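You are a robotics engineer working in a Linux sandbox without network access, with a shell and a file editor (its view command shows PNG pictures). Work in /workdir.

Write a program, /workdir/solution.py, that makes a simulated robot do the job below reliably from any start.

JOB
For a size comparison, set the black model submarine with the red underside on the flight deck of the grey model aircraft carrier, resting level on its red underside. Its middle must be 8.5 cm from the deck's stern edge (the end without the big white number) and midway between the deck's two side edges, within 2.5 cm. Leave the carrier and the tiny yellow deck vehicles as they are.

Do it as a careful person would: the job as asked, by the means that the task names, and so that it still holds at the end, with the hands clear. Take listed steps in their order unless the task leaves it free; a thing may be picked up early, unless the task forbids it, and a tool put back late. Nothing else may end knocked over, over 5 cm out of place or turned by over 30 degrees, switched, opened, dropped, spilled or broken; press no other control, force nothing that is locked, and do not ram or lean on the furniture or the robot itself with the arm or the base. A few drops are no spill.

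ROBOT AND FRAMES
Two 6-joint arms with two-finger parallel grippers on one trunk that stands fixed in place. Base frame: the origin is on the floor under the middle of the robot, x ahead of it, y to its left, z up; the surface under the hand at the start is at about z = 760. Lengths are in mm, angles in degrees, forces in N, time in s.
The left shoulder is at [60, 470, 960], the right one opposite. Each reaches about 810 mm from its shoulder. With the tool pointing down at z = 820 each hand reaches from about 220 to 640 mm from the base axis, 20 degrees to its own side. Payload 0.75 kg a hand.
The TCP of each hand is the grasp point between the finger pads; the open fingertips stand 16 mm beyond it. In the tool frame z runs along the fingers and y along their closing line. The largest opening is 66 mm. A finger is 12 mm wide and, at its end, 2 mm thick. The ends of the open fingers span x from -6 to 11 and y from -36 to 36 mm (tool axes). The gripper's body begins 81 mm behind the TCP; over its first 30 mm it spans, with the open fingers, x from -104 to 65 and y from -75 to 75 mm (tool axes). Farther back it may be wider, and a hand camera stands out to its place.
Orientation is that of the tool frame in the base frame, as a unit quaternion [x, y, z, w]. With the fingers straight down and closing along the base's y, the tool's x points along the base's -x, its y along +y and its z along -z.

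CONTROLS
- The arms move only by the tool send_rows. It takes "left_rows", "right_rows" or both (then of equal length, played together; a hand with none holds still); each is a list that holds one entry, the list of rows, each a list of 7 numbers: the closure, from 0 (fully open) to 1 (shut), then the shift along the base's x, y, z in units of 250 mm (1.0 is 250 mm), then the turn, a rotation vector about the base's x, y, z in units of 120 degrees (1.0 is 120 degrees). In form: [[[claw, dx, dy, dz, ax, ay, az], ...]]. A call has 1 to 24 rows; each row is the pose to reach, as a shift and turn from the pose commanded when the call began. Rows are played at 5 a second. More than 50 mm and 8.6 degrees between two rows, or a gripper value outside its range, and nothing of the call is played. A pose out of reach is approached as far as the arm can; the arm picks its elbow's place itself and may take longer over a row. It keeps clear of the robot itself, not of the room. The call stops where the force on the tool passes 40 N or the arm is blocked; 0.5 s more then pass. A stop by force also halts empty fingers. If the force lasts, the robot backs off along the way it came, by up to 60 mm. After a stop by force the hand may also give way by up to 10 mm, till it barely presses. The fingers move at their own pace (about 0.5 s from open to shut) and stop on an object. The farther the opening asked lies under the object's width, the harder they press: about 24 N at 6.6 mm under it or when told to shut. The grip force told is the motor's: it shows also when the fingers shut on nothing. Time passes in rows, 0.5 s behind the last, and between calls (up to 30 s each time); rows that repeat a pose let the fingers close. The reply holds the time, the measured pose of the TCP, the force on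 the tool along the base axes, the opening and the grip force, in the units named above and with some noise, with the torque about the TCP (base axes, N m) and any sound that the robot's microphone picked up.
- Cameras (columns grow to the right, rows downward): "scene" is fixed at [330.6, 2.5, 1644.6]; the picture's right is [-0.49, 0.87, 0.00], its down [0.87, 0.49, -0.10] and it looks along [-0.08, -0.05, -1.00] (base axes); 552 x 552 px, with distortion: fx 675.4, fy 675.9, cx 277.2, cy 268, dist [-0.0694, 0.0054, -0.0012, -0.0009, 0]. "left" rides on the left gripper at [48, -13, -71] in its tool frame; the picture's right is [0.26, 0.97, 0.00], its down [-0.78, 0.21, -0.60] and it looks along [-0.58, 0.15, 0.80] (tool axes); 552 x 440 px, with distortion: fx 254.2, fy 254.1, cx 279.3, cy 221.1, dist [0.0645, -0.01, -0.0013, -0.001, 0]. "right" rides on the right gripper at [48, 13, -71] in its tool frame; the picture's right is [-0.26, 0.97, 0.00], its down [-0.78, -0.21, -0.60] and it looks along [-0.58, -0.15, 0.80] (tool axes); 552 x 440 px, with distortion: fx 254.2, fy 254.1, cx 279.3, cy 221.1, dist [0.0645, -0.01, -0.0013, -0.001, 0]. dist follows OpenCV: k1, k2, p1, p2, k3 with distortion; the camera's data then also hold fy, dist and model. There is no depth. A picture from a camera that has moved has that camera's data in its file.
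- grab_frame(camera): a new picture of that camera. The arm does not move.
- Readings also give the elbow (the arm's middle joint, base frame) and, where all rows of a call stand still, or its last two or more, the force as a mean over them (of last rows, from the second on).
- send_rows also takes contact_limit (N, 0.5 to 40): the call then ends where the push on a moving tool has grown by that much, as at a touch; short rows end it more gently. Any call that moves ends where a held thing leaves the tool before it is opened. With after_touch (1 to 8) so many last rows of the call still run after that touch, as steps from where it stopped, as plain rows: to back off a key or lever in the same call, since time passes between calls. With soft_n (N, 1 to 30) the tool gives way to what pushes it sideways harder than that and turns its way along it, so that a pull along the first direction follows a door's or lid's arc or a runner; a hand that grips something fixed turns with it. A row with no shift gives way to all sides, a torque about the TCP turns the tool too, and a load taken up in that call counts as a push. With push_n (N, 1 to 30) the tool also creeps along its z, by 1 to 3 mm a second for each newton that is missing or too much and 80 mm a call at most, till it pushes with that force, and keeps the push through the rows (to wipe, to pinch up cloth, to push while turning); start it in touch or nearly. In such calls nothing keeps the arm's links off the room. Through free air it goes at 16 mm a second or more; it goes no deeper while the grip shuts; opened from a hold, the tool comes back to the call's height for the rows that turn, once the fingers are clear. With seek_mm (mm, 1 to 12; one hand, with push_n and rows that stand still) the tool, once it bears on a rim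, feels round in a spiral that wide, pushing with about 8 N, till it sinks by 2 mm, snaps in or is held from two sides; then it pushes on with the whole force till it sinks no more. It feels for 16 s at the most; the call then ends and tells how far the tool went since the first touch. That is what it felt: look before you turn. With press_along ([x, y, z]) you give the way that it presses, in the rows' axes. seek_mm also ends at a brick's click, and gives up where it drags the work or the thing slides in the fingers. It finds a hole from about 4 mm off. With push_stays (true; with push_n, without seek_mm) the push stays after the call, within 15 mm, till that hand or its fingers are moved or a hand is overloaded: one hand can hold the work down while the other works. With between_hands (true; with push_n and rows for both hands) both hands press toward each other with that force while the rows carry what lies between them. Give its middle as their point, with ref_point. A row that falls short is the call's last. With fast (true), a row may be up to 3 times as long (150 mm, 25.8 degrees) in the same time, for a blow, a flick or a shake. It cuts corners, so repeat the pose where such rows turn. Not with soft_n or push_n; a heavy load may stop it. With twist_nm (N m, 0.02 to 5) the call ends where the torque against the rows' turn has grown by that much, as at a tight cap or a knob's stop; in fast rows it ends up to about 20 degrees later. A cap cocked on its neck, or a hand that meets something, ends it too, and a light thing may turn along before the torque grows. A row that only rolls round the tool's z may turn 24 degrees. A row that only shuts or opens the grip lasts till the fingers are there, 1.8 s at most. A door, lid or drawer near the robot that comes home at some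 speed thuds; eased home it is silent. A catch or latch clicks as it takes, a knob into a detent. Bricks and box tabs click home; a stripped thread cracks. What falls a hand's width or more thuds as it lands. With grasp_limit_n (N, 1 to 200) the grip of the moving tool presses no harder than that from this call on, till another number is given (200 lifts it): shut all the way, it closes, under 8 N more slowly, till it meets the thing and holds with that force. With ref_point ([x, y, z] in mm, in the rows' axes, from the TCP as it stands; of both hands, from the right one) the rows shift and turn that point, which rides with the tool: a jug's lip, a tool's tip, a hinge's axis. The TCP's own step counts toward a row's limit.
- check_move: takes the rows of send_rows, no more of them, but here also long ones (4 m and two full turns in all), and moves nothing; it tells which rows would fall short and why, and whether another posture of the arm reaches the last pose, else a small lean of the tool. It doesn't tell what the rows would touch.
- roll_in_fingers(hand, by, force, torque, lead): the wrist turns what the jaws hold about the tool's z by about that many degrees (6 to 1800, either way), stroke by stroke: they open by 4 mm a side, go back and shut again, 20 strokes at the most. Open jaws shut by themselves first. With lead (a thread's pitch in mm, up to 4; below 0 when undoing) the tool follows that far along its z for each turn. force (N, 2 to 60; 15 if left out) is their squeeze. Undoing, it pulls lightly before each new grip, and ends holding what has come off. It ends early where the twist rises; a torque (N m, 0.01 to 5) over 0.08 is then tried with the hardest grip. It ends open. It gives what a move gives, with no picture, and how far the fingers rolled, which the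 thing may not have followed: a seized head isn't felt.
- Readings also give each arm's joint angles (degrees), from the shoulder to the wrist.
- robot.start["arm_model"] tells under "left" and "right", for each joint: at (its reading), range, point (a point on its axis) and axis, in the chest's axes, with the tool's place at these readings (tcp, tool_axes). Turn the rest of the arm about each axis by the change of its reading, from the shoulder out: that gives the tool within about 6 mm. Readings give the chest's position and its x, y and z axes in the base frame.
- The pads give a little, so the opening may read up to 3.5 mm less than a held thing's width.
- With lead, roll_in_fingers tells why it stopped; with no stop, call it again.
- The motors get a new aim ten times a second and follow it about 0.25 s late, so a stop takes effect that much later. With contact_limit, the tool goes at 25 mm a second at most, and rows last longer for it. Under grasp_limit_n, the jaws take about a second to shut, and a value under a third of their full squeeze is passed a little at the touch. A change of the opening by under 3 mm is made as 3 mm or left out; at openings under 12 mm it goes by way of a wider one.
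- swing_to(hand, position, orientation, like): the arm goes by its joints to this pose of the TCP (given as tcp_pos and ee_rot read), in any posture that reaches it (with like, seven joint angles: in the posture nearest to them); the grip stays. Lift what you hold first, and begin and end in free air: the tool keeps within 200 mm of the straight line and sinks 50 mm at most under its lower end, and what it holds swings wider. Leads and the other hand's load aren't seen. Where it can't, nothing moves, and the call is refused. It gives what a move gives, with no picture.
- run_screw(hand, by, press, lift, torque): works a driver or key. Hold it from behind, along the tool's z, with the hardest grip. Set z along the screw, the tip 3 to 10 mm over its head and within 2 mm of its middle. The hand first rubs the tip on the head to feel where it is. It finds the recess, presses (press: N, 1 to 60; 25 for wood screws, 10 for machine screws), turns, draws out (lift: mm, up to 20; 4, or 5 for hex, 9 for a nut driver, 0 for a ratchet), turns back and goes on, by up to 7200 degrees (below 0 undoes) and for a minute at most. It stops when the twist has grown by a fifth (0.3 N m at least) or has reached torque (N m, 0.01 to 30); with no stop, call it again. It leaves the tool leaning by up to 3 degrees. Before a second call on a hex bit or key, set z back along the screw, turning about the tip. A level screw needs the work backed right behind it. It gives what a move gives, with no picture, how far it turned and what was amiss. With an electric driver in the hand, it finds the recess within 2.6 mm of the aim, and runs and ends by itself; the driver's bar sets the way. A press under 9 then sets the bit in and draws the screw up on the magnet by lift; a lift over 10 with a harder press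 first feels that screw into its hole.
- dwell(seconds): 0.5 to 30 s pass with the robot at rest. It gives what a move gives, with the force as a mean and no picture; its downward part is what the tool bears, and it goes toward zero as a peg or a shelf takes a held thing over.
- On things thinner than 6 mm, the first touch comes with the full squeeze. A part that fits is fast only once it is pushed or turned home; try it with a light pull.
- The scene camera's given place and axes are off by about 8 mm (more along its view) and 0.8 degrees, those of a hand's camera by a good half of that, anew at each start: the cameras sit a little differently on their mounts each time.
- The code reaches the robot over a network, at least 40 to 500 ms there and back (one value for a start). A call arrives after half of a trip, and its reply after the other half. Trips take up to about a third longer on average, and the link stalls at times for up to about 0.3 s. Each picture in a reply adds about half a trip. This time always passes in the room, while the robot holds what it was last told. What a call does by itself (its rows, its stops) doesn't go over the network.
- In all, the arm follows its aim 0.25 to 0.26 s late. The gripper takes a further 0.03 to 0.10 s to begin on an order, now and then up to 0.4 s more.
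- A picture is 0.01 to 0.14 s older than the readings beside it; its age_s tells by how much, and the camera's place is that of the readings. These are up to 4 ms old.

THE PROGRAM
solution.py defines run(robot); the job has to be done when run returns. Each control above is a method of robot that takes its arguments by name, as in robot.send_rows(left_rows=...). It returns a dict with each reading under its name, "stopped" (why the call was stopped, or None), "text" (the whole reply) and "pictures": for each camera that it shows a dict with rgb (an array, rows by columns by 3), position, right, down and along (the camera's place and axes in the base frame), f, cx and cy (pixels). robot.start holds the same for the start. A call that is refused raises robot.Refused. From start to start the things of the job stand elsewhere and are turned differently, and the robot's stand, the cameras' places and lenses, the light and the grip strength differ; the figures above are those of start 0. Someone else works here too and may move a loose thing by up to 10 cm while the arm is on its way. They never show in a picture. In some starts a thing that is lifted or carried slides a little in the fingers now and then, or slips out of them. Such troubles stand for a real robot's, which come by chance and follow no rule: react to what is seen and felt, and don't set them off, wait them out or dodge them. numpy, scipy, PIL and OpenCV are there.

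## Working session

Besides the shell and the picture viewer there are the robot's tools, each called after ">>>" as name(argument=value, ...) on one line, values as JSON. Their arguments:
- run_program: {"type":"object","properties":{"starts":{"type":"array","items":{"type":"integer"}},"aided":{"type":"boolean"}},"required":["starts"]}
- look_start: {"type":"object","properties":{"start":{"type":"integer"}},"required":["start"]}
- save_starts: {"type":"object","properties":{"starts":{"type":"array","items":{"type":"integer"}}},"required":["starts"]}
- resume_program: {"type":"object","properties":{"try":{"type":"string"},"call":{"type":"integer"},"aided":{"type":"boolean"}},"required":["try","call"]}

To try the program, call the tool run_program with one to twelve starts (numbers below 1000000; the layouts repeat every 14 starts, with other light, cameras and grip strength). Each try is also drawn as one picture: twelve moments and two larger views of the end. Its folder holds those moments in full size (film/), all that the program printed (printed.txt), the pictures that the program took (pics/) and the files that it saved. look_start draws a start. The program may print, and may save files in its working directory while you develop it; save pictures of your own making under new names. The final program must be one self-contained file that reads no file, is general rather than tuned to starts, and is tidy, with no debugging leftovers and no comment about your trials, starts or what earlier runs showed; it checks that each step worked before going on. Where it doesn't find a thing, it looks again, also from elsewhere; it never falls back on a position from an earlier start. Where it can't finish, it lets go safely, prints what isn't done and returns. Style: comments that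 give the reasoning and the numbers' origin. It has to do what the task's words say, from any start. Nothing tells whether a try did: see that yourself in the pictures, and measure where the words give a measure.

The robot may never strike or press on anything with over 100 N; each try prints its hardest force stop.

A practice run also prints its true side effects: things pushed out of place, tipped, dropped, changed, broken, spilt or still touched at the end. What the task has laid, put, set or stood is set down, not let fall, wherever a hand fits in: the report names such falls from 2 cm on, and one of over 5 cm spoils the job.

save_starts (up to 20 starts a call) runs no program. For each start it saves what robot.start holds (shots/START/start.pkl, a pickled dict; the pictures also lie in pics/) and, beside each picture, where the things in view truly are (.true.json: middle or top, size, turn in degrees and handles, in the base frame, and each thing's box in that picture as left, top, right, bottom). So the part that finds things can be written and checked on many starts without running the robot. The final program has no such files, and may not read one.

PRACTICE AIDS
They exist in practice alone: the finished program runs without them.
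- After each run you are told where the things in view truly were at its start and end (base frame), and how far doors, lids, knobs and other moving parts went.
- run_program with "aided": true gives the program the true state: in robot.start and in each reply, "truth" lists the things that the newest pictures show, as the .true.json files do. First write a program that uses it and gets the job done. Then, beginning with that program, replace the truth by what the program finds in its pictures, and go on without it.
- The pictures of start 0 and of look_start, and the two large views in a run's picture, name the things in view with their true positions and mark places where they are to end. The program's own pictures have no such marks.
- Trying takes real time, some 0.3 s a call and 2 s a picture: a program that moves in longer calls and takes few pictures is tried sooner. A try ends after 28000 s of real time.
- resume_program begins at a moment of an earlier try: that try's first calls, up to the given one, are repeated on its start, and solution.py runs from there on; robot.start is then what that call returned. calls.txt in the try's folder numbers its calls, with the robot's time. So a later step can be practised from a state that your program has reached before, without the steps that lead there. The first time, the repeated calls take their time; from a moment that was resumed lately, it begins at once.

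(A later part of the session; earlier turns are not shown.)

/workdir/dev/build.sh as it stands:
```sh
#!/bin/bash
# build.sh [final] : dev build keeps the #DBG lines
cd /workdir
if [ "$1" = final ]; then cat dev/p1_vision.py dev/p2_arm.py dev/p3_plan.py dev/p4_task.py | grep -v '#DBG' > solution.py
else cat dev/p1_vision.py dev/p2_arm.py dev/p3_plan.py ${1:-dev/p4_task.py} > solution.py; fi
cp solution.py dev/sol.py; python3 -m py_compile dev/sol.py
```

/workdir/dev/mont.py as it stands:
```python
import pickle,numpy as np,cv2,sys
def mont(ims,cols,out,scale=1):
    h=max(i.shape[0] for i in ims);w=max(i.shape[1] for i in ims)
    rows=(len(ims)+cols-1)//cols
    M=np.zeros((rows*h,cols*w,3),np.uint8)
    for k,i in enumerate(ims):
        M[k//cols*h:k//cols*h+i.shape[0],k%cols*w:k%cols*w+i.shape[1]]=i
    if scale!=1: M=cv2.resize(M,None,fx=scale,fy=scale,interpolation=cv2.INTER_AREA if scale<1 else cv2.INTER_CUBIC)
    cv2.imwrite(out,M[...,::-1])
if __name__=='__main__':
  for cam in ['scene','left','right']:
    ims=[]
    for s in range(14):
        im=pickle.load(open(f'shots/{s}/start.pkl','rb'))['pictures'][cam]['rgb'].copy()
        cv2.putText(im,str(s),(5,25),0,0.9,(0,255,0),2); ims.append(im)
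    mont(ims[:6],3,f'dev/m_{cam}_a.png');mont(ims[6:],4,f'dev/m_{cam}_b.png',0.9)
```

```bash
cd /workdir; cat dev/p4_task.py; cat dev/brief.py dev/showlog.py
```

```text
# ---------------------------------------------------------------------------------------------
# The job
# ---------------------------------------------------------------------------------------------
PARKING = [(300, 560, 1080), (130, 620, 1130)]      # for the left hand; the right one mirrors it
TABLE_AREA = Raster(120, 760, -620, 620, 2.0)
DECK_AREA = Raster(-170, 400, -160, 140, 2.0)
NEAR_AREA = Raster(-210, 210, -160, 160, 1.5)       # round a submarine moved by up to 100 mm
KEEL = np.array([(-30, 0, 0), (50, 0, 0)])          # the hull is full width between these
SAIL = np.array([(x, y, z) for x in (26, 47) for y in (-4, 4) for z in (0, 28)])
ROLL_PER_MM = 5.0       # a finger that pushes the hull rolls it: 6.4 degrees, less its slip
# The job allows 25 mm and asks for "level"; these leave room for the errors of measuring.
NEAR_ENOUGH, LEVEL_ENOUGH = 12.0, 4.5


class Job:
    def __init__(self, robot):
        self.link = Link(robot)
        self.hands = [Hand(self.link, side) for side in ("left", "right")]
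        self.deck = self.sub = None     # poses, as last seen
        self.scene_deck = None          # the deck's pose by the scene camera
        self.surveyed = None            # the hand and turn that deck and sub were measured with
        self.held = None                # the submarine's pose in the tool frame
        self.note = self.link.note; self.link.job = self  #DBG

    @property
    def goal(self):
        return self.deck @ pose((0, 0, HULL_RADIUS))

    # ------------------------------------------ looking --------------------------------------
    def rise(self, hand):
        """Up to travelling height, in the plane of the fingers, which may flank the hull."""
        across = hand.pose[:3, 1]
        up = unit((0, 0, 1) - across * across[2])
        if (climb := TRAVEL_Z - hand.pose[2, 3]) > 10:
            reach = max(hand.stretch(hand.pose), EASY_REACH)
            hand.go(hand.drawn_in(nudged(hand.pose, up * climb / up[2]), reach), tolerance=15)

    def park(self, hand, spot=PARKING[0]):
        self.rise(hand)
        place = np.multiply(spot, (1, np.sign(hand.shoulder[1]), 1))
        if norm(hand.pose[:3, 3] - place) > 30:
            hand.go(pose(place, yaw=180, roll=180), tolerance=25, speed=200, by_joints=True)

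    def overview(self):
        """Rough places from the scene camera, with the arms out of its way."""
        self.surveyed, best = None, 0.0
        for spot in PARKING:
            for hand in sorted(self.hands, key=lambda hand: hand.pose[2, 3]):
                self.park(hand, spot)
            view = self.link.picture("scene")
            deck = deck_in_scene(view)
            if deck is None:
                continue
            self.deck = self.scene_deck = deck
            for frame, area in ((pose((0, 0, TABLE_Z + HULL_RADIUS)), TABLE_AREA),
                                (self.goal, DECK_AREA)):
                score, sub = search_sub(view, frame, area, range(0, 360, 4))
                sub = self.on_surface(sub, view.eye)
                self.note('scene deck', deck[:3, 3], heading(deck), 'sub', score, sub[:3, 3], heading(sub))  #DBG
                if score > best:
                    best, self.sub = score, sub
            if best > 0.3:
                return
        if self.deck is None:
            raise Trouble("the carrier is not seen")
        self.sub = None if best < 0.12 else self.sub

    def on_surface(self, sub, eye):
        """sub, moved along the line of sight onto the first surface that is under it."""
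        board, way = OBSTACLES[0], sub[:3, 3] - eye
        for z, corners in ((0, DECK_OUTLINE),
                           (BOARD_Z - DECK_Z, [board[[i, j], [0, 1]] for i, j in ((0, 0), (1, 0), (1, 1), (0, 1))]),
                           (TABLE_Z - DECK_Z, None)):
            place = eye + way * (self.goal[2, 3] + z - eye[2]) / way[2]
            if corners is None or cv2.pointPolygonTest(
                    np.float32(corners), apply(inv(self.deck), place)[:2].tolist(), False) > 0:
                return pose(place, heading(sub))

    def survey(self, stance):
        """Find where the camera sits and how the hand truly stands, from a look at the deck."""
        hand = stance.hand
        for other in self.hands:
            if other is not hand:
                self.park(other)
        self.rise(hand)
        hand.set_opening(40)
        # Over the goal, where it matters most; else over the nearest painted stretch.
        spots = [self.goal @ pose((x, y, 0)) for x, y in ((0, 0), (35, 10), (120, 20), (220, 10))]
        spots.sort(key=lambda spot: hand.stretch(spot @ stance.tool) > WRIST_REACH + 10)
        for spot in spots:
            target = stance.over(spot, TRAVEL_Z - spot[2, 3])
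            target = hand.drawn_in(target, EASY_REACH)
            if hand.solve(target) is None:
                continue
            hand.go(target, by_joints=True, tolerance=12)
            view = hand.look()
            view.pose = hand.stated_mount
            shift = camera_shift(view, hand.opening)
            self.note('camera shift', shift)  #DBG
            if shift is None:
                continue
            hand.mount = nudged(hand.stated_mount, shift)
            view.pose = hand.tool_at(view) @ hand.mount
            aft = (inv(self.deck) @ spot)[0, 3] < 100
            seen = deck_in_hand_view(view, self.deck, 120, 6.0, AFT_DECK if aft else WHOLE_DECK)
            self.note('survey', view.match)  #DBG
            if seen is not None:
                break
        else:
            raise Trouble(f"the {hand.side} camera does not see both deck and fingertips")
        in_tool = inv(hand.pose) @ seen
        moved = norm(gap(self.deck, seen)[:2]) > 55     # more than all errors together
        expected = pose((*seen[:2, 3], DECK_Z), heading(seen)) if moved else self.deck

        def residuals(offsets):
            # The deck is level and its height known; its place only as the scene camera saw it.
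            miss = gap(expected, hand.pose_with(offsets) @ in_tool)
            return np.r_[miss / (10, 10, 1.5, 0.3, 0.3, 0.7), offsets / OFFSET_SIGMA]

        hand.offsets = least_squares(residuals, hand.offsets).x
        deck = level(hand.pose @ in_tool)
        self.note('offsets', hand.offsets, 'deck before', gap(self.deck, seen), 'after', gap(self.deck, hand.pose @ in_tool))  #DBG
        if self.sub is not None and not moved:
            self.sub = deck @ inv(self.deck) @ self.sub
        self.deck, self.surveyed = deck, (hand, stance.turn)

    def spot_sub(self, view, guess, z_sigma=4.0):
        """The submarine's pose in a hand's picture, at the guess or round about; or None."""
        sub, quality, marked = fit_sub(view, guess, (5, 5, z_sigma, 3, 1.5))
        for z in (TABLE_Z, DECK_Z):
            if marked and quality > 0.65:
                break
            frame = pose((*guess[:2, 3], self.goal[2, 3] + z - DECK_Z), heading(guess))
            rough = self.on_surface(search_sub(view, frame, NEAR_AREA, range(0, 360, 4))[1], view.eye)
            sub, quality, marked = fit_sub(view, rough, (5, 5, 5, 3, 4))
        self.note('spot', quality, marked, sub[:3, 3], np.array([heading(sub), pitch_of(sub), roll_of(sub)]), 'moved', gap(guess, sub))  #DBG
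        return sub if marked and quality > 0.65 else None

    def update_deck(self, view, sub, span):
        """Measure the deck again, past the submarine; False if it is not seen."""
        for part in (SUB_SKIN, SAIL):
            view.black_out(apply(sub, part))
        seen = deck_in_hand_view(view, self.deck, span, 0.4)
        self.note('deck again', view.match, seen is not None and gap(self.deck, seen))  #DBG
        if seen is not None:
            self.deck = level(seen)
        return seen is not None

    # ------------------------------------------ taking ---------------------------------------
    def approach(self, pick):
        """Come down over the hull in steps, looking at each; False if it is not as planned."""
        hand, planned = pick.hand, self.sub
        top = TRAVEL_Z - planned[2, 3]
        self.rise(hand)
        hand.set_opening(pick.opening)
        for height in [top] + [h for h in (110, 55, 25) if h < top - 30]:
            hand.go(pick.over(self.sub, height), speed=100, by_joints=height == top)
            sub = self.spot_sub(hand.look(), self.sub)
            if sub is None and height < top:
                self.rise(hand)
                sub = self.spot_sub(hand.look(), self.sub)
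            if sub is None:
                raise Trouble("the submarine is not where it was seen")
            self.sub, change = sub, gap(level(planned), level(sub))
            if norm(change[:3]) > 8 or abs(change[5]) > 4:
                return False
        return True

    def see_flanked(self, hand):
        """Measure the hull between the fingers."""
        view = hand.look()
        sub = self.spot_sub(view, self.sub)
        if sub is None or abs((inv(hand.pose) @ sub)[1, 3]) > hand.opening / 2:
            raise Trouble("the submarine is not between the fingers")
        self.sub = sub

    def grip(self, pick, roll):
        """Shut the fingers on the hull so that it ends up rolled by about that much.

        It rolls as far as the first finger pushes it, so half a millimetre off centre matters.
        The same effect rights a hull that lies on its bilge.
        """
        hand = pick.hand
        hand.move(pick.over(self.sub, 5), speed=25)
        self.see_flanked(hand)
        hand.lower(hand.pose[2, 3] - pick.over(self.sub, 0)[2, 3], level(self.sub)[:3, :3] @ pick.up)
        room = pick.opening / 2 - HULL_RADIUS - 1.5
        for attempt in range(5):
            for _ in range(4):
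                self.see_flanked(hand)
                push = np.clip((roll_of(self.sub) - roll) / ROLL_PER_MM, -room, room)
                wanted = apply(level(self.sub), (0, push, 0))
                off_centre = apply(inv(hand.pose), wanted)[1]
                self.note('centre', off_centre, 'push', push, 'height', hand.pose[2, 3] - pick.over(self.sub, 0)[2, 3])  #DBG
                if abs(off_centre) < 0.3:
                    break
                hand.swing_tips(off_centre)
            # Under 8 N the fingers close slowly and do not kick the hull; then hold it firmly.
            hand.set_opening(0, 0.2, grasp_limit_n=5)
            hand.set_opening(0, 0.4, grasp_limit_n=200)
            self.held = inv(hand.pose) @ self.sub
            self.held[1, 3] = 0
            self.see_held(hand)
            self.sub = hand.pose @ self.held
            # A gripped hull marks the fingers' middle more exactly than their edges did.
            hand.mount = nudged(hand.mount, (0, -0.5 * self.held[1, 3], 0))
            self.note('GRIP wanted', roll, 'got', roll_of(self.sub), 'in tool', self.held[:3, 3])  #DBG
            if abs(roll_of(self.sub) - roll) < 3 + attempt or attempt == 4:
                return
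            hand.set_opening(pick.opening, 1.2)

    def see_held(self, hand):
        """Measure the hull in the grip, where it may have slid; returns the picture."""
        if not hand.holding:
            raise Trouble("the fingers do not hold the submarine")
        view = hand.look()
        tool = hand.tool_at(view)
        for sigma, reaches in (((4, 2, 3, 2, 3), (8, 5, 3)), ((10, 2, 6, 2, 10), (16, 10, 6, 3))):
            sub, quality, marked = fit_sub(view, tool @ self.held, sigma, reaches)
            self.note('held', quality, marked, hand.opening, sub[:3, 3], np.array([heading(sub), pitch_of(sub), roll_of(sub)]), 'moved', gap(tool @ self.held, sub))  #DBG
            if marked and quality > 0.55:
                self.held = inv(tool) @ sub
                break
        return view

    # ------------------------------------------ putting --------------------------------------
    def carry(self, pick, place, goal):
        hand = pick.hand
        route = plan_route(pick, place, self.sub, goal, self.held, self.deck)
        self.note('route', route and np.array([(inv(self.deck) @ T)[:3, 3] for T in route]).round().tolist())  #DBG
        if route is None:       # a wide turn, say: that is safe only above the island
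            hand.go(pick.over(self.sub, TRAVEL_Z - self.sub[2, 3]), speed=60)
            hand.go(place.over(goal, TRAVEL_Z - goal[2, 3]), speed=80, by_joints=True)
            route = [place.over(goal, 30)]
        for target in route:
            if norm(gap(hand.pose, target)[:3]) > 8:
                hand.go(target, speed=70, tolerance=8)
                self.see_held(hand)

    def levelled(self, place, goal, height):
        """The tool's pose that holds the hull level over the goal, or as nearly as is possible."""
        hand, planned = place.hand, place.over(goal, height)
        exact = nudged(goal, (0, 0, height)) @ inv(self.held)
        for share in (1.0, 0.7, 0.4):
            tool = between(planned, exact, share)
            tool = hand.drawn_in(tool, WRIST_REACH + 3)
            if (hand.solve(tool) is not None
                    and clearance(nudged(tool, (0, 0, 6 - height)), RELEASE, self.deck) > 0):
                return tool
        return planned

    def set_down(self, place, goal):
        hand, in_deck = place.hand, inv(self.deck) @ goal
        for height in (28, 10):
            hand.go(self.levelled(place, self.deck @ in_deck, height), speed=35, tolerance=4)
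            view = self.see_held(hand)
            if in_deck[2, 3] > 0:
                self.update_deck(view, hand.pose @ self.held, 20)
        # Stop just short of touching: pressed with as little as 1 N, the carrier is dragged.
        surface = (self.deck @ in_deck)[2, 3] - HULL_RADIUS
        keel = apply(hand.pose @ self.held, KEEL)[:, 2].min() - HULL_RADIUS - surface
        tips = apply(hand.pose, gripper_points(RELEASE))[:, 2].min() - surface
        self.note('keel', keel, 'tips', tips)  #DBG
        hand.lower(min(keel - 0.8, tips - (DECK_GAP if in_deck[2, 3] > 0 else TABLE_GAP)),
                   np.array([0, 0, 1.0]))
        self.see_held(hand)  #DBG
        self.sub = hand.pose @ self.held
        self.sub[2, 3] = surface + HULL_RADIUS
        hand.set_opening(RELEASE, 2.0)
        hand.look()  #DBG
        self.held = None

    def inspect(self, place):
        """Draw the fingers out along their plane and measure the submarine on the deck."""
        hand = place.hand
        across = hand.pose[:3, 1]
        hand.go(hand.drawn_in(nudged(hand.pose, 22 * unit((0, 0, 1) - across * across[2])), WRIST_REACH + 6), speed=30, tolerance=10)
        hand.set_opening(46)
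        hand.go(place.over(self.sub, 65), speed=60, tolerance=10)
        view = hand.look()
        sub = self.spot_sub(view, self.sub, 1.5)
        if sub is None:
            raise Trouble("the submarine is not seen where it was set down")
        self.sub = sub
        self.update_deck(view, sub, 20)
        miss = (inv(self.goal) @ sub)[:3, 3]
        self.note('result', miss, roll_of(sub))  #DBG
        return norm(miss) < NEAR_ENOUGH and abs(roll_of(sub)) < LEVEL_ENOUGH

    # ------------------------------------------ the whole ------------------------------------
    def plan(self):
        # Best along the deck and heading as the ship does; the job allows it reversed, too.
        plan = plan_move(self.hands, self.sub, [(0, self.goal), (25, self.goal @ pose(yaw=180))], self.deck)
        if plan is None:
            raise Trouble("no hand can take the submarine where it lies")
        self.note('PLAN', plan[0].text, '->', plan[1].lean, (inv(self.deck) @ self.sub)[:3, 3], heading(inv(self.deck) @ plan[2]))  #DBG
        return plan

    def attempt(self):
        if self.sub is None:
            self.overview()
        for _ in range(7):
            pick, place, goal = self.plan()
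            if self.surveyed != (pick.hand, pick.turn):
                self.survey(pick)
            elif self.approach(pick):
                break
        else:
            raise Trouble("the submarine does not stay in one place")
        self.grip(pick, pick.lean - place.lean)
        self.carry(pick, place, goal)
        self.set_down(place, goal)
        return self.inspect(place)


def run(robot):
    job = Job(robot)
    for _ in range(5):
        try:
            if job.attempt():
                job.park(job.surveyed[0])
                break
        except Trouble as trouble:
            print(trouble)
            job.note('TROUBLE', trouble)  #DBG
            for hand in job.hands:
                if hand.closure == 1:
                    hand.look()  #DBG
                    hand.set_opening(RELEASE)
            job.sub = None
    job.link.picture("scene")  #DBG
    import pickle; pickle.dump(job.link.log, open('log.pkl', 'wb'))  #DBG
import sys,re
# one line per step: truth next to the estimates
prev=None
for l in open(sys.argv[1]+'/notes.txt'):
    l=l.rstrip();w=l.split()
    if w[1]=='PIC':
        t=re.findall(r'\(\[(.*?)\], (\S+), (\S+)\)',l);cur=' | '.join(a.replace('.0','').replace(',','')+' y'+b.replace('.0','')+(' t'+c if c!='None' else '') for a,b,c in t)
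        if cur!=prev and cur: print('   P'+w[2],cur)
        prev=cur
    elif w[1] in ('===','result','down','keel') or 'turn' in l: print(l[:110])
    elif w[1]=='held': print('     held',w[2],re.findall(r'\[(.*?)\]',l)[1])
import sys,pickle,cv2;sys.path.insert(0,'/workdir/dev')
from mont import mont
L=pickle.load(open(sys.argv[1],'rb'));ims=[]
sel=sys.argv[3:] 
for i,e in enumerate(L):
    if sel and str(i) not in sel: continue
    im=e['pic']['rgb'].copy();cv2.putText(im,f"{i} {e['tag']}",(5,20),0,0.6,(0,255,0),2);ims.append(im)
mont(ims,int(sys.argv[2]),'/workdir/dev/t.png')
```

```bash
cd /workdir; dev/build.sh; wc -l solution.py
```

```text
1244 solution.py
```

>>> run_program(starts=[0,3,7], aided=true)

```text
start 0: the program ran to its end; ended at 204 s after 111 calls; force stops 0; side effects: none; picture: runs/010_start0/film.png
truly, at the start (base frame, mm): model submarine middle [299.0, -15.0, 777.0], turned 90.0 degrees; aft flight deck top [462.0, -15.0, 842.0], turned 90.0 degrees; tiny crash crane middle [477.0, -188.0, 852.0], turned 90.0 degrees; model aircraft carrier middle [464.0, -204.0, 856.0], turned 90.0 degrees; tiny tow tractor middle [461.0, -238.0, 847.0], turned 90.0 degrees; tiny tow tractor middle [478.0, -244.0, 847.0], turned 90.0 degrees; plain light sprue rod middle [571.0, 59.0, 764.0], turned 90.0 degrees; sprue stub middle [480.0, -252.0, 844.0], turned 90.0 degrees; tiny fire truck middle [474.0, -272.0, 849.0], turned 90.0 degrees; sprue stub middle [472.0, -282.0, 848.0], turned 90.0 degrees; thick dark runner with an end pin middle [569.0, 12.0, 765.0], turned 90.0 degrees; light runner with three pins middle [582.0, 45.0, 765.0], turned 90.0 degrees; short dark pinned offcut middle [563.0, -25.0, 764.0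], turned 90.0 degrees; dark T-shaped runner middle [579.0, -5.0, 765.0], turned 90.0 degrees; very thin light sprue rod middle [586.0, 6.0, 764.0], turned 90.0 degrees; long light runner with a short branch middle [592.0, 20.0, 765.0], turned 90.0 degrees
truly, at the end (base frame, mm): model submarine middle [466.0, -13.0, 859.0], turned 90.0 degrees; aft flight deck top [462.0, -15.0, 842.0], turned 90.0 degrees; turntable platter middle [410.0, -715.0, 810.0], turned to -0.0 degrees (shut 0.0, open 360.0); display turntable middle [434.0, -715.0, 775.0], turned 90.0 degrees; turntable switch middle [513.0, -725.0, 795.0], slid to 0.0 (shut 0.0, open 10.0); sprue stub middle [472.0, -282.0, 848.0], turned 90.0 degrees; tiny fire truck middle [474.0, -272.0, 849.0], turned 90.0 degrees; sprue stub middle [480.0, -252.0, 844.0], turned 90.0 degrees; tiny tow tractor middle [461.0, -238.0, 847.0], turned 90.0 degrees; tiny tow tractor middle [478.0, -244.0, 847.0], turned 90.0 degrees
truly, parts that move: turntable platter turns from 0 (shut) to 360 (open) degrees: -0 at the start, -0 to -0 on the way, -0 at the end; turntable switch slides from 0 (shut) to 10 (open) mm: 0 at the start, 0 to 0 on the way, 0 at the end; booklet cover turns from 0 (shut) to 180 (open) degrees: -0 at the start, -0 to -0 on the way, -0 at the end

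start 3: the program ran to its end; ended at 151 s after 91 calls; force stops 0; side effects: none; picture: runs/010_start3/film.png
truly, at the start (base frame, mm): model submarine middle [346.0, 49.0, 777.0], turned 90.0 degrees; aft flight deck top [512.0, 35.0, 842.0], turned 90.0 degrees; model aircraft carrier middle [514.0, -154.0, 856.0], turned 90.0 degrees; tiny crash crane middle [527.0, -138.0, 852.0], turned 90.0 degrees; tiny tow tractor middle [511.0, -188.0, 847.0], turned 90.0 degrees; tiny tow tractor middle [528.0, -194.0, 847.0], turned 90.0 degrees; tiny fire truck middle [524.0, -222.0, 849.0], turned 90.0 degrees; sprue stub middle [522.0, -231.0, 848.0], turned 90.0 degrees; wooden display base middle [500.0, -169.0, 775.0], turned 90.0 degrees; ship nameplate middle [584.0, -156.0, 786.0], turned 90.0 degrees; tiny wide-winged bomber middle [603.0, -170.0, 788.0], turned 90.0 degrees; dark runner with a middle pin middle [613.0, -145.0, 765.0], turned 90.0 degrees; tiny swept-wing attack jet middle [606.0, -228.0, 786.0], turned 89.0 degrees; tiny mid-size delta jet middle [605.0, -259.0, 786.0], turned 90.0 degrees; aircraft sprue middle [626.0, -206.0, 778.0], turned 90.0 degrees; sanding stick middle [619.0, -202.0, 761.0], turned 90.0 degrees
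truly, at the end (base frame, mm): model submarine middle [513.0, 40.0, 859.0], turned 90.0 degrees; aft flight deck top [512.0, 35.0, 842.0], turned 90.0 degrees; turntable platter middle [460.0, -665.0, 810.0], turned to -0.0 degrees (shut 0.0, open 360.0); display turntable middle [484.0, -665.0, 775.0], turned 90.0 degrees; turntable switch middle [563.0, -675.0, 795.0], slid to 0.0 (shut 0.0, open 10.0); mixer cup middle [425.0, -895.0, 821.0], turned to -0.0 degrees (shut 0.0, open 360.0); dial middle [630.0, 460.0, 808.0], turned to 0.0 degrees (shut 0.0, open 355.0)
truly, parts that move: dial turns from 0 (shut) to 355 (open) degrees: 0 at the start, 0 to 0 on the way, 0 at the end; booklet cover turns from 0 (shut) to 180 (open) degrees: -0 at the start, -0 to -0 on the way, -0 at the end; turntable platter turns from 0 (shut) to 360 (open) degrees: -0 at the start, -0 to -0 on the way, -0 at the end; turntable switch slides from 0 (shut) to 10 (open) mm: 0 at the start, 0 to 0 on the way, 0 at the end; mixer cup turns from 0 (shut) to 360 (open) degrees: -0 at the start, -0 to -0 on the way, -0 at the end

start 7: the program ran to its end; ended at 139 s after 77 calls; force stops 0; side effects: none; picture: runs/010_start7/film.png
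truly, at the start (base frame, mm): model submarine middle [338.0, -88.0, 777.0], turned 90.0 degrees; aft flight deck top [512.0, 35.0, 842.0], turned 90.0 degrees; tiny tow tractor middle [511.0, -188.0, 847.0], turned 90.0 degrees; tiny crash crane middle [527.0, -138.0, 852.0], turned 90.0 degrees; model aircraft carrier middle [514.0, -154.0, 856.0], turned 90.0 degrees; tiny tow tractor middle [528.0, -194.0, 847.0], turned 90.0 degrees; tiny fire truck middle [524.0, -222.0, 849.0], turned 90.0 degrees; sprue stub middle [522.0, -232.0, 848.0], turned 90.0 degrees; wooden display base middle [499.0, -169.0, 775.0], turned 90.0 degrees; ship nameplate middle [584.0, -157.0, 786.0], turned 90.0 degrees; plain light sprue rod middle [621.0, 109.0, 764.0], turned 90.0 degrees; thick dark runner with an end pin middle [619.0, 62.0, 765.0], turned 90.0 degrees; tiny wide-winged bomber middle [602.0, -170.0, 788.0], turned 90.0 degrees; light runner with three pins middle [632.0, 95.0, 765.0], turned 90.0 degrees; dark T-shaped runner middle [629.0, 45.0, 765.0], turned 90.0 degrees; tiny swept-wing attack jet middle [605.0, -228.0, 786.0], turned 89.0 degrees
truly, at the end (base frame, mm): model submarine middle [512.0, 37.0, 859.0], turned 92.0 degrees; aft flight deck top [508.0, 37.0, 842.0], turned 92.0 degrees; turntable platter middle [460.0, -665.0, 810.0], turned to -0.0 degrees (shut 0.0, open 360.0); display turntable middle [484.0, -665.0, 775.0], turned 90.0 degrees; turntable switch middle [563.0, -675.0, 795.0], slid to 0.0 (shut 0.0, open 10.0); mixer cup middle [425.0, -895.0, 821.0], turned to -0.0 degrees (shut 0.0, open 360.0)
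truly, parts that move: turntable platter turns from 0 (shut) to 360 (open) degrees: -0 at the start, -0 to -0 on the way, -0 at the end; turntable switch slides from 0 (shut) to 10 (open) mm: 0 at the start, 0 to 0 on the way, 0 at the end; booklet cover turns from 0 (shut) to 180 (open) degrees: -0 at the start, -0 to -0 on the way, -0 at the end; mixer cup turns from 0 (shut) to 360 (open) degrees: -0 at the start, -0 to -0 on the way, -0 at the end
```

```bash
cd /workdir; cat runs/010_start0/printed.txt; cut -c1-230 runs/010_start0/notes.txt
```

```text
  6.9    go left [ 300.0  560.0 1080.0] miss [ 1.7 -0.9 -3.2  1.3 -0.2 -0.1] None [12.2  3.9  4.7] [-21.8 -19.1 105.3   1.2  94.5 -21.7] 66.1
 14.3    go right [ 300.0 -560.0 1080.0] miss [ 0.9  0.7 -3.7 -1.1 -0.3  0.1] None [12.6 -3.8  7.4] [-21.4 -18.9 105.0   0.9  94.7 -21.3] 66.1
 14.3 PIC 0 scene [([299.0, -15.0, 777.0], 90.0, 0), ([462.0, -15.0, 842.0], 90.0, None)]
 14.3 scene deck [464.9   0.7 842.0] -89.23 sub 0.68 [298.0  -2.0 769.0] -88.0
 14.3 scene deck [464.9   0.7 842.0] -89.23 sub 0.11 [302.3  -8.4 769.0] -85.23
 14.3 PLAN left turn 0 pitch 25 along -5 lean 0 open 40 depth 6.5 -> 0 [   0.5 -166.9  -73.0] 0.0
 31.6    opening 40 40.0 0.1 None
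 44.6    go left [446.0  23.0 977.0] miss [-4.2  0.6 12.7 -2.4 -1.6  0.1] None [-19.0  17.2  -5.3] [ 43.2  41.0  48.7  17.7  76.0 131.9] 40.0
 46.2    go left [446.0  23.0 977.0] miss [ 2.0  0.4  3.6 -0.1 -0.3 -0.1] None [ 22.8 -19.7   3.9] [ 43.4  37.1  54.5  18.8  71.5 130.9] 40.0
 46.2 PIC 1 left [([299.0, -15.0, 777.0], 90.0, 0), ([462.0, -15.0, 842.0], 90.0, None)]
 46.2 camera shift [ 0.8 -2.7 -3.4]
 46.2 survey (np.float64(0.94), 16267)
 46.2 offsets [-0.2 -0.2  0.1 -1.0 -0.6  1.0] deck before [ -0.4 -11.5  -1.3  -0.3   0.8  -1.4] after [ 7.2 -7.5  0.0  0.0  0.0 -0.1]
 46.2 PLAN left turn 0 pitch 30 along -5 lean 0 open 40 depth 6.5 -> 0 [   0.5 -166.9  -73.0] 0.0
 50.5    opening 40 40.0 0.1 None
 53.9    go left [305.0  -4.0 977.0] miss [-2.3  0.4 -6.6 -0.2  0.5  0.5] None [ 12.0 -17.3   1.8] [ 57.3  19.4  83.7  19.8  52.8 139.0] 40.0
 55.3    go left [305.0  -4.0 977.0] miss [ 1.4 -0.3  0.1 -0.1  0.0 -0.3] None [ 12.0 -18.1   1.0] [ 57.6  19.1  85.3  20.0  51.3 139.7] 40.0
 55.3 PIC 2 left [([299.0, -15.0, 777.0], 90.0, 0), ([462.0, -15.0, 842.0], 90.0, None)]
 55.3 spot 0.94 True [305.8  -9.3 769.5] [-89.2   0.1  -1.2] moved [ 0.6 -0.3  0.5 -0.2  1.2 -1.1]
 58.5    go left [306.0  -4.0 889.0] miss [ 3.7 -1.3 -6.2  0.4  0.3 -0.1] None [ 2.2 -2.0  6.5] [ 57.4  24.5  93.6  26.4  38.7 130.1] 40.0
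 59.9    go left [306.0  -4.0 889.0] miss [ 0.7  0.7  1.7 -0.0  0.1  0.2] None [-9.0 13.2  1.7] [ 57.2  26.0  92.8  26.6  38.7 129.6] 40.0
 59.9 PIC 3 left [([299.0, -15.0, 777.0], 90.0, 0), ([462.0, -15.0, 842.0], 90.0, None)]
 59.9 spot 0.95 True [306.7 -10.3 770.2] [-89.3  -0.1  -1.1] moved [ 0.9 -1.0  0.6  0.2 -0.1 -0.1]
 62.4    go left [307.0  -5.0 835.0] miss [ 0.3 -2.7  0.7  0.1 -0.2 -0.0] None [ 2.4 -2.2  5.5] [ 56.9  31.2  95.6  32.7  31.8 122.3] 40.0
 62.4 PIC 4 left [([299.0, -15.0, 777.0], 90.0, 0), ([462.0, -15.0, 842.0], 90.0, None)]
 62.4 spot 0.93 True [307.4 -10.6 770.2] [-89.3   0.0  -0.7] moved [ 0.7 -0.4  0.0 -0.1 -0.4 -0.0]
 64.6    go left [307.0  -6.0 805.0] miss [ 0.5 -0.5 -0.7  0.3 -0.2  0.0] None [-6.2 10.8  5.5] [ 56.9  34.9  95.6  36.6  28.7 117.8] 40.0
 64.6 PIC 5 left [([299.0, -15.0, 777.0], 90.0, 0), ([462.0, -15.0, 842.0], 90.0, None)]
 64.6 spot 0.9 True [307.4 -10.9 770.3] [-89.3   0.1  -1.0] moved [ 0.1 -0.2  0.1 -0.1  0.3  0.0]
 67.5 PIC 6 left [([299.0, -15.0, 777.0], 90.0, 0), ([462.0, -15.0, 842.0], 90.0, None)]
 67.5 spot 0.91 True [307.5 -11.0 770.2] [-89.3   0.2  -1.5] moved [ 0.1 -0.1 -0.0 -0.1  0.5 -0.0]
 72.3    lower 3.9 left -1.11 sent 4.84 [-8.0 10.9  6.3]
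 72.3 PIC 7 left [([299.0, -15.0, 777.0], 90.0, 0), ([462.0, -15.0, 842.0], 90.0, None)]
 72.3 spot 0.85 True [307.5 -11.2 770.3] [-89.3   0.2  -1.8] moved [ 0.0 -0.2  0.0  0.0  0.4  0.0]
 72.3 centre 1.0 push -0.37 height -1.14
 74.5 PIC 8 left [([299.0, -15.0, 777.0], 90.0, 0), ([462.0, -15.0, 842.0], 90.0, None)]
 74.5 spot 0.84 True [307.6 -11.3 770.3] [-89.3   0.2  -2.0] moved [ 0.1 -0.1  0.1 -0.0  0.1  0.1]
 74.5 centre 1.16 push -0.39 height -1.6
 76.6 PIC 9 left [([299.0, -15.0, 777.0], 90.0, 0), ([462.0, -15.0, 842.0], 90.0, None)]
 76.6 spot 0.85 True [307.6 -11.2 770.1] [-89.3   0.2  -1.6] moved [ 0.0  0.1 -0.2  0.0 -0.3 -0.0]
 76.6 centre -0.5 push -0.33 height -1.88
 78.8 PIC 10 left [([299.0, -15.0, 777.0], 90.0, 0), ([462.0, -15.0, 842.0], 90.0, None)]
 78.8 spot 0.88 True [307.6 -11.2 770.2] [-89.3   0.2  -1.6] moved [ 0.0 -0.0  0.2  0.0 -0.0 -0.0]
 78.8 centre -0.32 push -0.32 height -1.94
 83.7    opening 0 17.6 6.0 None
 85.7    opening 0 17.1 23.2 None
 85.7 PIC 11 left [([304.0, -15.0, 777.0], 90.0, 17), ([462.0, -15.0, 842.0], 90.0, None)]
 85.7 held 0.73 True 17.1 [310.1 -11.3 771.1] [-89.5  -0.0 -17.7] moved [ 1.0 -0.4  0.4 -0.1 16.1 -0.1]
 85.7 GRIP wanted 0 got -17.7 in tool [-0.5 -1.0  8.3]
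 89.2    opening 40 40.1 0.2 None
 89.2 PIC 12 left [([304.0, -15.0, 777.0], 90.0, 17), ([462.0, -15.0, 842.0], 90.0, None)]
 89.2 spot 0.77 True [309.4 -11.2 769.9] [-89.5   0.1 -17.6] moved [ 0.4  0.4 -0.7  0.0 -0.1 -0.1]
 89.2 centre 2.07 push -3.52 height -1.93
 91.3 PIC 13 left [([304.0, -15.0, 777.0], 90.0, 17), ([462.0, -15.0, 842.0], 90.0, None)]
 91.3 spot 0.77 True [309.5 -11.5 770.4] [-89.5   0.2 -18.0] moved [ 0.1 -0.2  0.4 -0.1  0.4  0.1]
 91.3 centre 0.6 push -3.61 height -2.82
 93.4 PIC 14 left [([304.0, -15.0, 777.0], 90.0, 17), ([462.0, -15.0, 842.0], 90.0, None)]
 93.4 spot 0.79 True [309.4 -11.5 770.4] [-89.5   0.3 -17.6] moved [-0.0 -0.0 -0.0 -0.1 -0.4 -0.0]
 93.4 centre -0.87 push -3.52 height -3.0
 95.6 PIC 15 left [([304.0, -15.0, 777.0], 90.0, 17), ([462.0, -15.0, 842.0], 90.0, None)]
 95.6 spot 0.82 True [309.4 -11.5 770.3] [-89.4   0.5 -17.7] moved [-0.1 -0.0 -0.1 -0.2  0.1  0.0]
 95.6 centre -0.9 push -3.55 height -3.02
100.9    opening 0 17.8 4.5 None
103.0    opening 0 17.1 23.0 None
103.0 PIC 16 left [([300.0, -15.0, 777.0], 90.0, 8), ([462.0, -15.0, 842.0], 90.0, None)]
103.0 held 0.79 True 17.1 [307.4 -11.5 770.6] [-89.6   0.4  -9.4] moved [ 0.4 -0.2  0.0  0.0 -8.3 -0.1]
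103.0 GRIP wanted 0 got -9.48 in tool [-1.7 -0.4  7.9]
105.8    opening 40 39.8 0.1 None
105.8 PIC 17 left [([300.0, -15.0, 777.0], 90.0, 8), ([462.0, -15.0, 842.0], 90.0, None)]
105.8 spot 0.85 True [307.1 -11.7 770.2] [-89.6   0.4  -8.7] moved [ 0.8 -0.0 -0.2  0.1 -0.7 -0.1]
105.8 centre 0.6 push -1.75 height -2.29
108.1 PIC 18 left [([300.0, -15.0, 777.0], 90.0, 8), ([462.0, -15.0, 842.0], 90.0, None)]
108.1 spot 0.85 True [307.0 -11.6 770.2] [-89.7   0.2  -8.6] moved [-0.0  0.1  0.0  0.2 -0.1 -0.0]
108.1 centre 0.34 push -1.73 height -2.84
110.1 PIC 19 left [([300.0, -15.0, 777.0], 90.0, 8), ([462.0, -15.0, 842.0], 90.0, None)]
110.1 spot 0.83 True [307.0 -11.6 770.2] [-89.7   0.2  -9.0] moved [-0.0 -0.1 -0.0 -0.0  0.4  0.0]
110.1 centre 0.34 push -1.8 height -3.03
112.3 PIC 20 left [([300.0, -15.0, 777.0], 90.0, 8), ([462.0, -15.0, 842.0], 90.0, None)]
112.3 spot 0.83 True [307.0 -11.6 770.2] [-89.7   0.3  -8.8] moved [ 0.0 -0.0 -0.0 -0.0 -0.2 -0.0]
112.3 centre 0.29 push -1.76 height -3.0
116.2    opening 0 17.8 4.0 None
117.7    opening 0 17.1 23.8 None
117.7 PIC 21 left [([300.0, -15.0, 777.0], 90.0, 8), ([462.0, -15.0, 842.0], 90.0, None)]
117.7 held 0.76 True 17.1 [307.2 -11.9 770.5] [-89.5   0.3  -9.9] moved [ 0.2 -0.2 -0.1 -0.2  1.2  0.2]
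117.7 GRIP wanted 0 got -10.04 in tool [ 0.4 -0.2  8.1]
120.7    opening 40 39.4 0.1 None
120.7 PIC 22 left [([300.0, -15.0, 777.0], 90.0, 7), ([462.0, -15.0, 842.0], 90.0, None)]
120.7 spot 0.83 True [306.7 -11.9 769.9] [-89.6   0.4  -7.9] moved [ 1.0 -0.1 -0.2  0.1 -2.2 -0.1]
120.7 centre -3.28 push -1.58 height -2.59
122.8 PIC 23 left [([300.0, -15.0, 777.0], 90.0, 7), ([462.0, -15.0, 842.0], 90.0, None)]
122.8 spot 0.86 True [306.9 -11.7 770.3] [-89.6   0.2  -8.4] moved [0.2 0.2 0.4 0.1 0.5 0.0]
122.8 centre 1.7 push -1.68 height -3.08
124.9 PIC 24 left [([300.0, -15.0, 777.0], 90.0, 7), ([462.0, -15.0, 842.0], 90.0, None)]
124.9 spot 0.85 True [307.0 -11.7 769.9] [-89.6   0.4  -8.0] moved [ 0.1 -0.0 -0.4 -0.2 -0.3  0.0]
124.9 centre 0.28 push -1.61 height -1.92
128.4    opening 0 17.8 5.3 None
130.1    opening 0 17.1 22.9 None
130.1 PIC 25 left [([300.0, -16.0, 777.0], 89.0, 7), ([462.0, -15.0, 842.0], 90.0, None)]
130.1 held 0.73 True 17.1 [306.3 -12.2 770.8] [-89.8   0.5  -9.3] moved [ 0.1 -0.7  0.4 -0.2  1.3 -0.2]
130.1 GRIP wanted 0 got -9.35 in tool [-0.1 -0.1  7.6]
133.7    opening 40 39.8 0.1 None
133.7 PIC 26 left [([300.0, -16.0, 777.0], 89.0, 7), ([462.0, -15.0, 842.0], 90.0, None)]
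133.7 spot 0.85 True [306.2 -12.3 770.0] [-89.9   0.3  -8.3] moved [ 0.9  0.2 -0.3  0.4 -1.1 -0.2]
133.7 centre 0.74 push -1.66 height -2.79
135.8 PIC 27 left [([300.0, -16.0, 777.0], 89.0, 7), ([462.0, -15.0, 842.0], 90.0, None)]
135.8 spot 0.85 True [306.4 -12.1 769.9] [-90.0   0.2  -8.4] moved [ 0.3  0.1 -0.1  0.1  0.1 -0.0]
135.8 centre 0.67 push -1.68 height -2.96
137.9 PIC 28 left [([300.0, -16.0, 777.0], 89.0, 7), ([462.0, -15.0, 842.0], 90.0, None)]
137.9 spot 0.85 True [306.4 -12.1 769.9] [-90.0   0.2  -8.3] moved [-0.0 -0.0  0.0  0.0 -0.1 -0.0]
137.9 centre 0.67 push -1.67 height -2.98
140.2 PIC 29 left [([300.0, -16.0, 777.0], 89.0, 7), ([462.0, -15.0, 842.0], 90.0, None)]
140.2 spot 0.83 True [306.5 -12.2 770.1] [-89.9   0.3  -8.2] moved [ 0.1 -0.0  0.2 -0.1 -0.1  0.0]
140.2 centre 0.39 push -1.65 height -2.88
144.9    opening 0 17.8 3.8 None
146.7    opening 0 17.1 24.1 None
146.7 PIC 30 left [([298.0, -16.0, 777.0], 89.0, 5), ([462.0, -15.0, 842.0], 90.0, None)]
146.7 held 0.72 True 17.1 [304.7 -12.8 771.0] [-89.9   0.5  -7.6] moved [-0.0 -0.8  0.3 -0.3 -0.6  0.1]
146.7 GRIP wanted 0 got -7.68 in tool [0.1 0.0 8.0]
146.7 route [[-1.0, -169.0, -42.0], [-5.0, -155.0, -42.0], [-5.0, -155.0, 49.0], [-5.0, 0.0, 49.0], [-5.0, 0.0, 49.0]]
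149.2    go left [304.0  -8.0 800.0] miss [ 0.5 -0.5  0.5 -0.4  0.1 -0.2] None [  9.8 -14.6  -9.0] [ 57.6  35.7  95.3  35.6  28.2 118.8] 17.1
149.2 PIC 31 left [([297.0, -15.0, 800.0], 90.0, 4), ([462.0, -15.0, 842.0], 90.0, None)]
149.2 held 0.7 True 17.1 [304.1 -11.4 793.0] [-89.3  -0.5  -6.7] moved [ 0.0  0.1 -0.1  0.5  0.0 -0.2]
151.7    go left [317.0  -3.0 800.0] miss [-1.2  0.8 -4.5  0.3 -0.1  0.1] None [-10.6  13.5   3.6] [ 55.7  35.8  94.1  36.6  29.6 116.8] 17.1
151.7 PIC 32 left [([312.0, -12.0, 805.0], 90.0, 4), ([462.0, -15.0, 842.0], 90.0, None)]
151.7 held 0.69 True 17.1 [319.5  -8.3 797.9] [-89.0   0.3  -6.7] moved [-0.0 -0.0 -0.1 -0.1 -0.0  0.0]
155.2    go left [317.0  -3.0 891.0] miss [-1.0  1.8  2.5 -0.0  0.4 -0.3] None [ 1.9 -2.4 -9.5] [ 56.0  27.0  90.9  26.5  39.7 128.9] 17.1
155.2 PIC 33 left [([312.0, -14.0, 889.0], 90.0, 3), ([462.0, -15.0, 842.0], 90.0, None)]
155.2 held 0.61 True 17.1 [319.7  -9.9 883.9] [-86.9   7.8  -5.1] moved [ 0.6 -0.8  1.9 -7.8 -1.6  1.9]
159.4    go left [472.0  -2.0 891.0] miss [ 0.3 -1.4  3.4  0.1 -0.3  0.5] None [-21.6  18.3  -0.9] [ 42.2  47.3  54.4  26.6  60.6 121.8] 17.1
159.4 PIC 34 left [([466.0, -10.0, 887.0], 90.0, 4), ([462.0, -15.0, 842.0], 90.0, None)]
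159.4 held 0.69 True 17.1 [472.8  -4.3 880.6] [-89.9  -1.6  -6.2] moved [-0.6  1.0 -2.0  9.4  0.7 -2.4]
162.2    go left [471.0  -3.0 886.0] miss [ 2.1  0.5  4.8 -0.6 -0.7  0.2] None [ 20.5 -17.3  -2.6] [ 43.6  44.2  61.9  25.1  51.3 119.8] 17.1
163.8    go left [471.0  -3.0 886.0] miss [-2.3 -1.1  0.1  0.3  0.1 -0.1] None [ 20.5 -19.0  -2.7] [ 43.2  43.7  62.2  25.5  50.6 119.1] 17.1
163.8 PIC 35 left [([467.0, -11.0, 886.0], 90.0, 3), ([462.0, -15.0, 842.0], 90.0, None)]
163.8 held 0.6 True 17.1 [475.1  -5.4 879.2] [-89.2  -0.3  -0.8] moved [-0.1 -0.0 -0.0  0.3  1.0  0.1]
163.8 deck again (np.float64(0.7), 7269) False
167.9    go left [471.0  -3.0 868.0] miss [ 0.9 -0.1 -4.8  0.5  0.3 -0.1] None [ 4.3 -3.4  4.8] [ 43.6  43.6  65.4  26.6  46.5 117.2] 17.1
169.3    go left [471.0  -3.0 868.0] miss [ 0.0  0.6 -1.8  0.1  0.1 -0.3] None [-17.3  15.0   0.8] [ 43.6  44.1  64.8  26.3  46.7 117.5] 17.1
169.3 PIC 36 left [([465.0, -13.0, 870.0], 90.0, 4), ([462.0, -15.0, 842.0], 90.0, None)]
169.3 held 0.61 True 17.1 [473.1  -7.3 863.3] [-89.2   1.0   0.2] moved [ 0.0 -0.1  0.2 -1.0 -0.1 -0.1]
169.3 deck again (np.float64(0.73), 7679) False
169.3 keel 11.51 tips 9.75
174.8    lower 6.75 left 0.25 sent 8.81 [-5.9  4.6  3.0]
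174.8 PIC 37 left [([465.0, -13.0, 864.0], 90.0, 4), ([462.0, -15.0, 842.0], 90.0, None)]
174.8 held 0.45 True 17.1 [472.1  -8.1 858.2] [-88.8   5.2  -8.8] moved [-1.3 -0.4  1.4 -4.5  8.8  0.0]
174.8 held 0.46 True 17.1 [472.2  -8.4 859.0] [-88.7   8.7  -8.8] moved [-1.3 -0.8  2.2 -8.0  8.7 -0.1]
179.9    opening 30.0 29.2 0.0 None
179.9 PIC 38 left [([466.0, -13.0, 859.0], 90.0, 3), ([462.0, -15.0, 842.0], 90.0, None)]
183.2    go left [469.0  -3.0 885.0] miss [ 0.2  0.8  4.5 -0.2 -0.4 -0.2] None [ 2.7 -3.6 -7.6] [ 43.8  43.5  63.8  25.4  48.8 118.9] 29.2
185.2    opening 46 46.1 0.1 None
187.0    go left [467.0   2.0 926.0] miss [-1.1 -0.7 -0.4 -0.0  0.6 -0.0] None [-19.1  16.3  -3.6] [ 42.4  43.5  54.0  24.9  63.5 124.5] 46.1
187.0 PIC 39 left [([466.0, -13.0, 859.0], 90.0, 3), ([462.0, -15.0, 842.0], 90.0, None)]
187.0 spot 0.95 True [473.6  -7.6 851.5] [-89.1  -0.1   3.0] moved [ 1.3  0.2  0.5  1.1 -2.9  0.2]
187.0 deck again (np.float64(0.96), 12200) [-0.5 -1.1 -0.1 -0.4  0.1  0.0]
187.0 result [-0.2  2.1  0.5] 3.01
190.4    go left [460.0  10.0 967.0] miss [-3.7  0.9 -2.1 -0.1 -0.4 -0.5] None [ 5.7 -7.2 -6.1] [ 42.3  40.6  51.0  23.9  69.1 127.5] 46.1
203.2    go left [ 300.0  560.0 1080.0] miss [  0.6   0.9 -16.8   1.6  -2.6   0.6] None [13.0  2.9  5.4] [-20.6 -17.1 101.1   1.6  99.7 -22.4] 46.1
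203.2 PIC 40 scene [([466.0, -13.0, 859.0], 90.0, 3), ([462.0, -15.0, 842.0], 90.0, None)]
```

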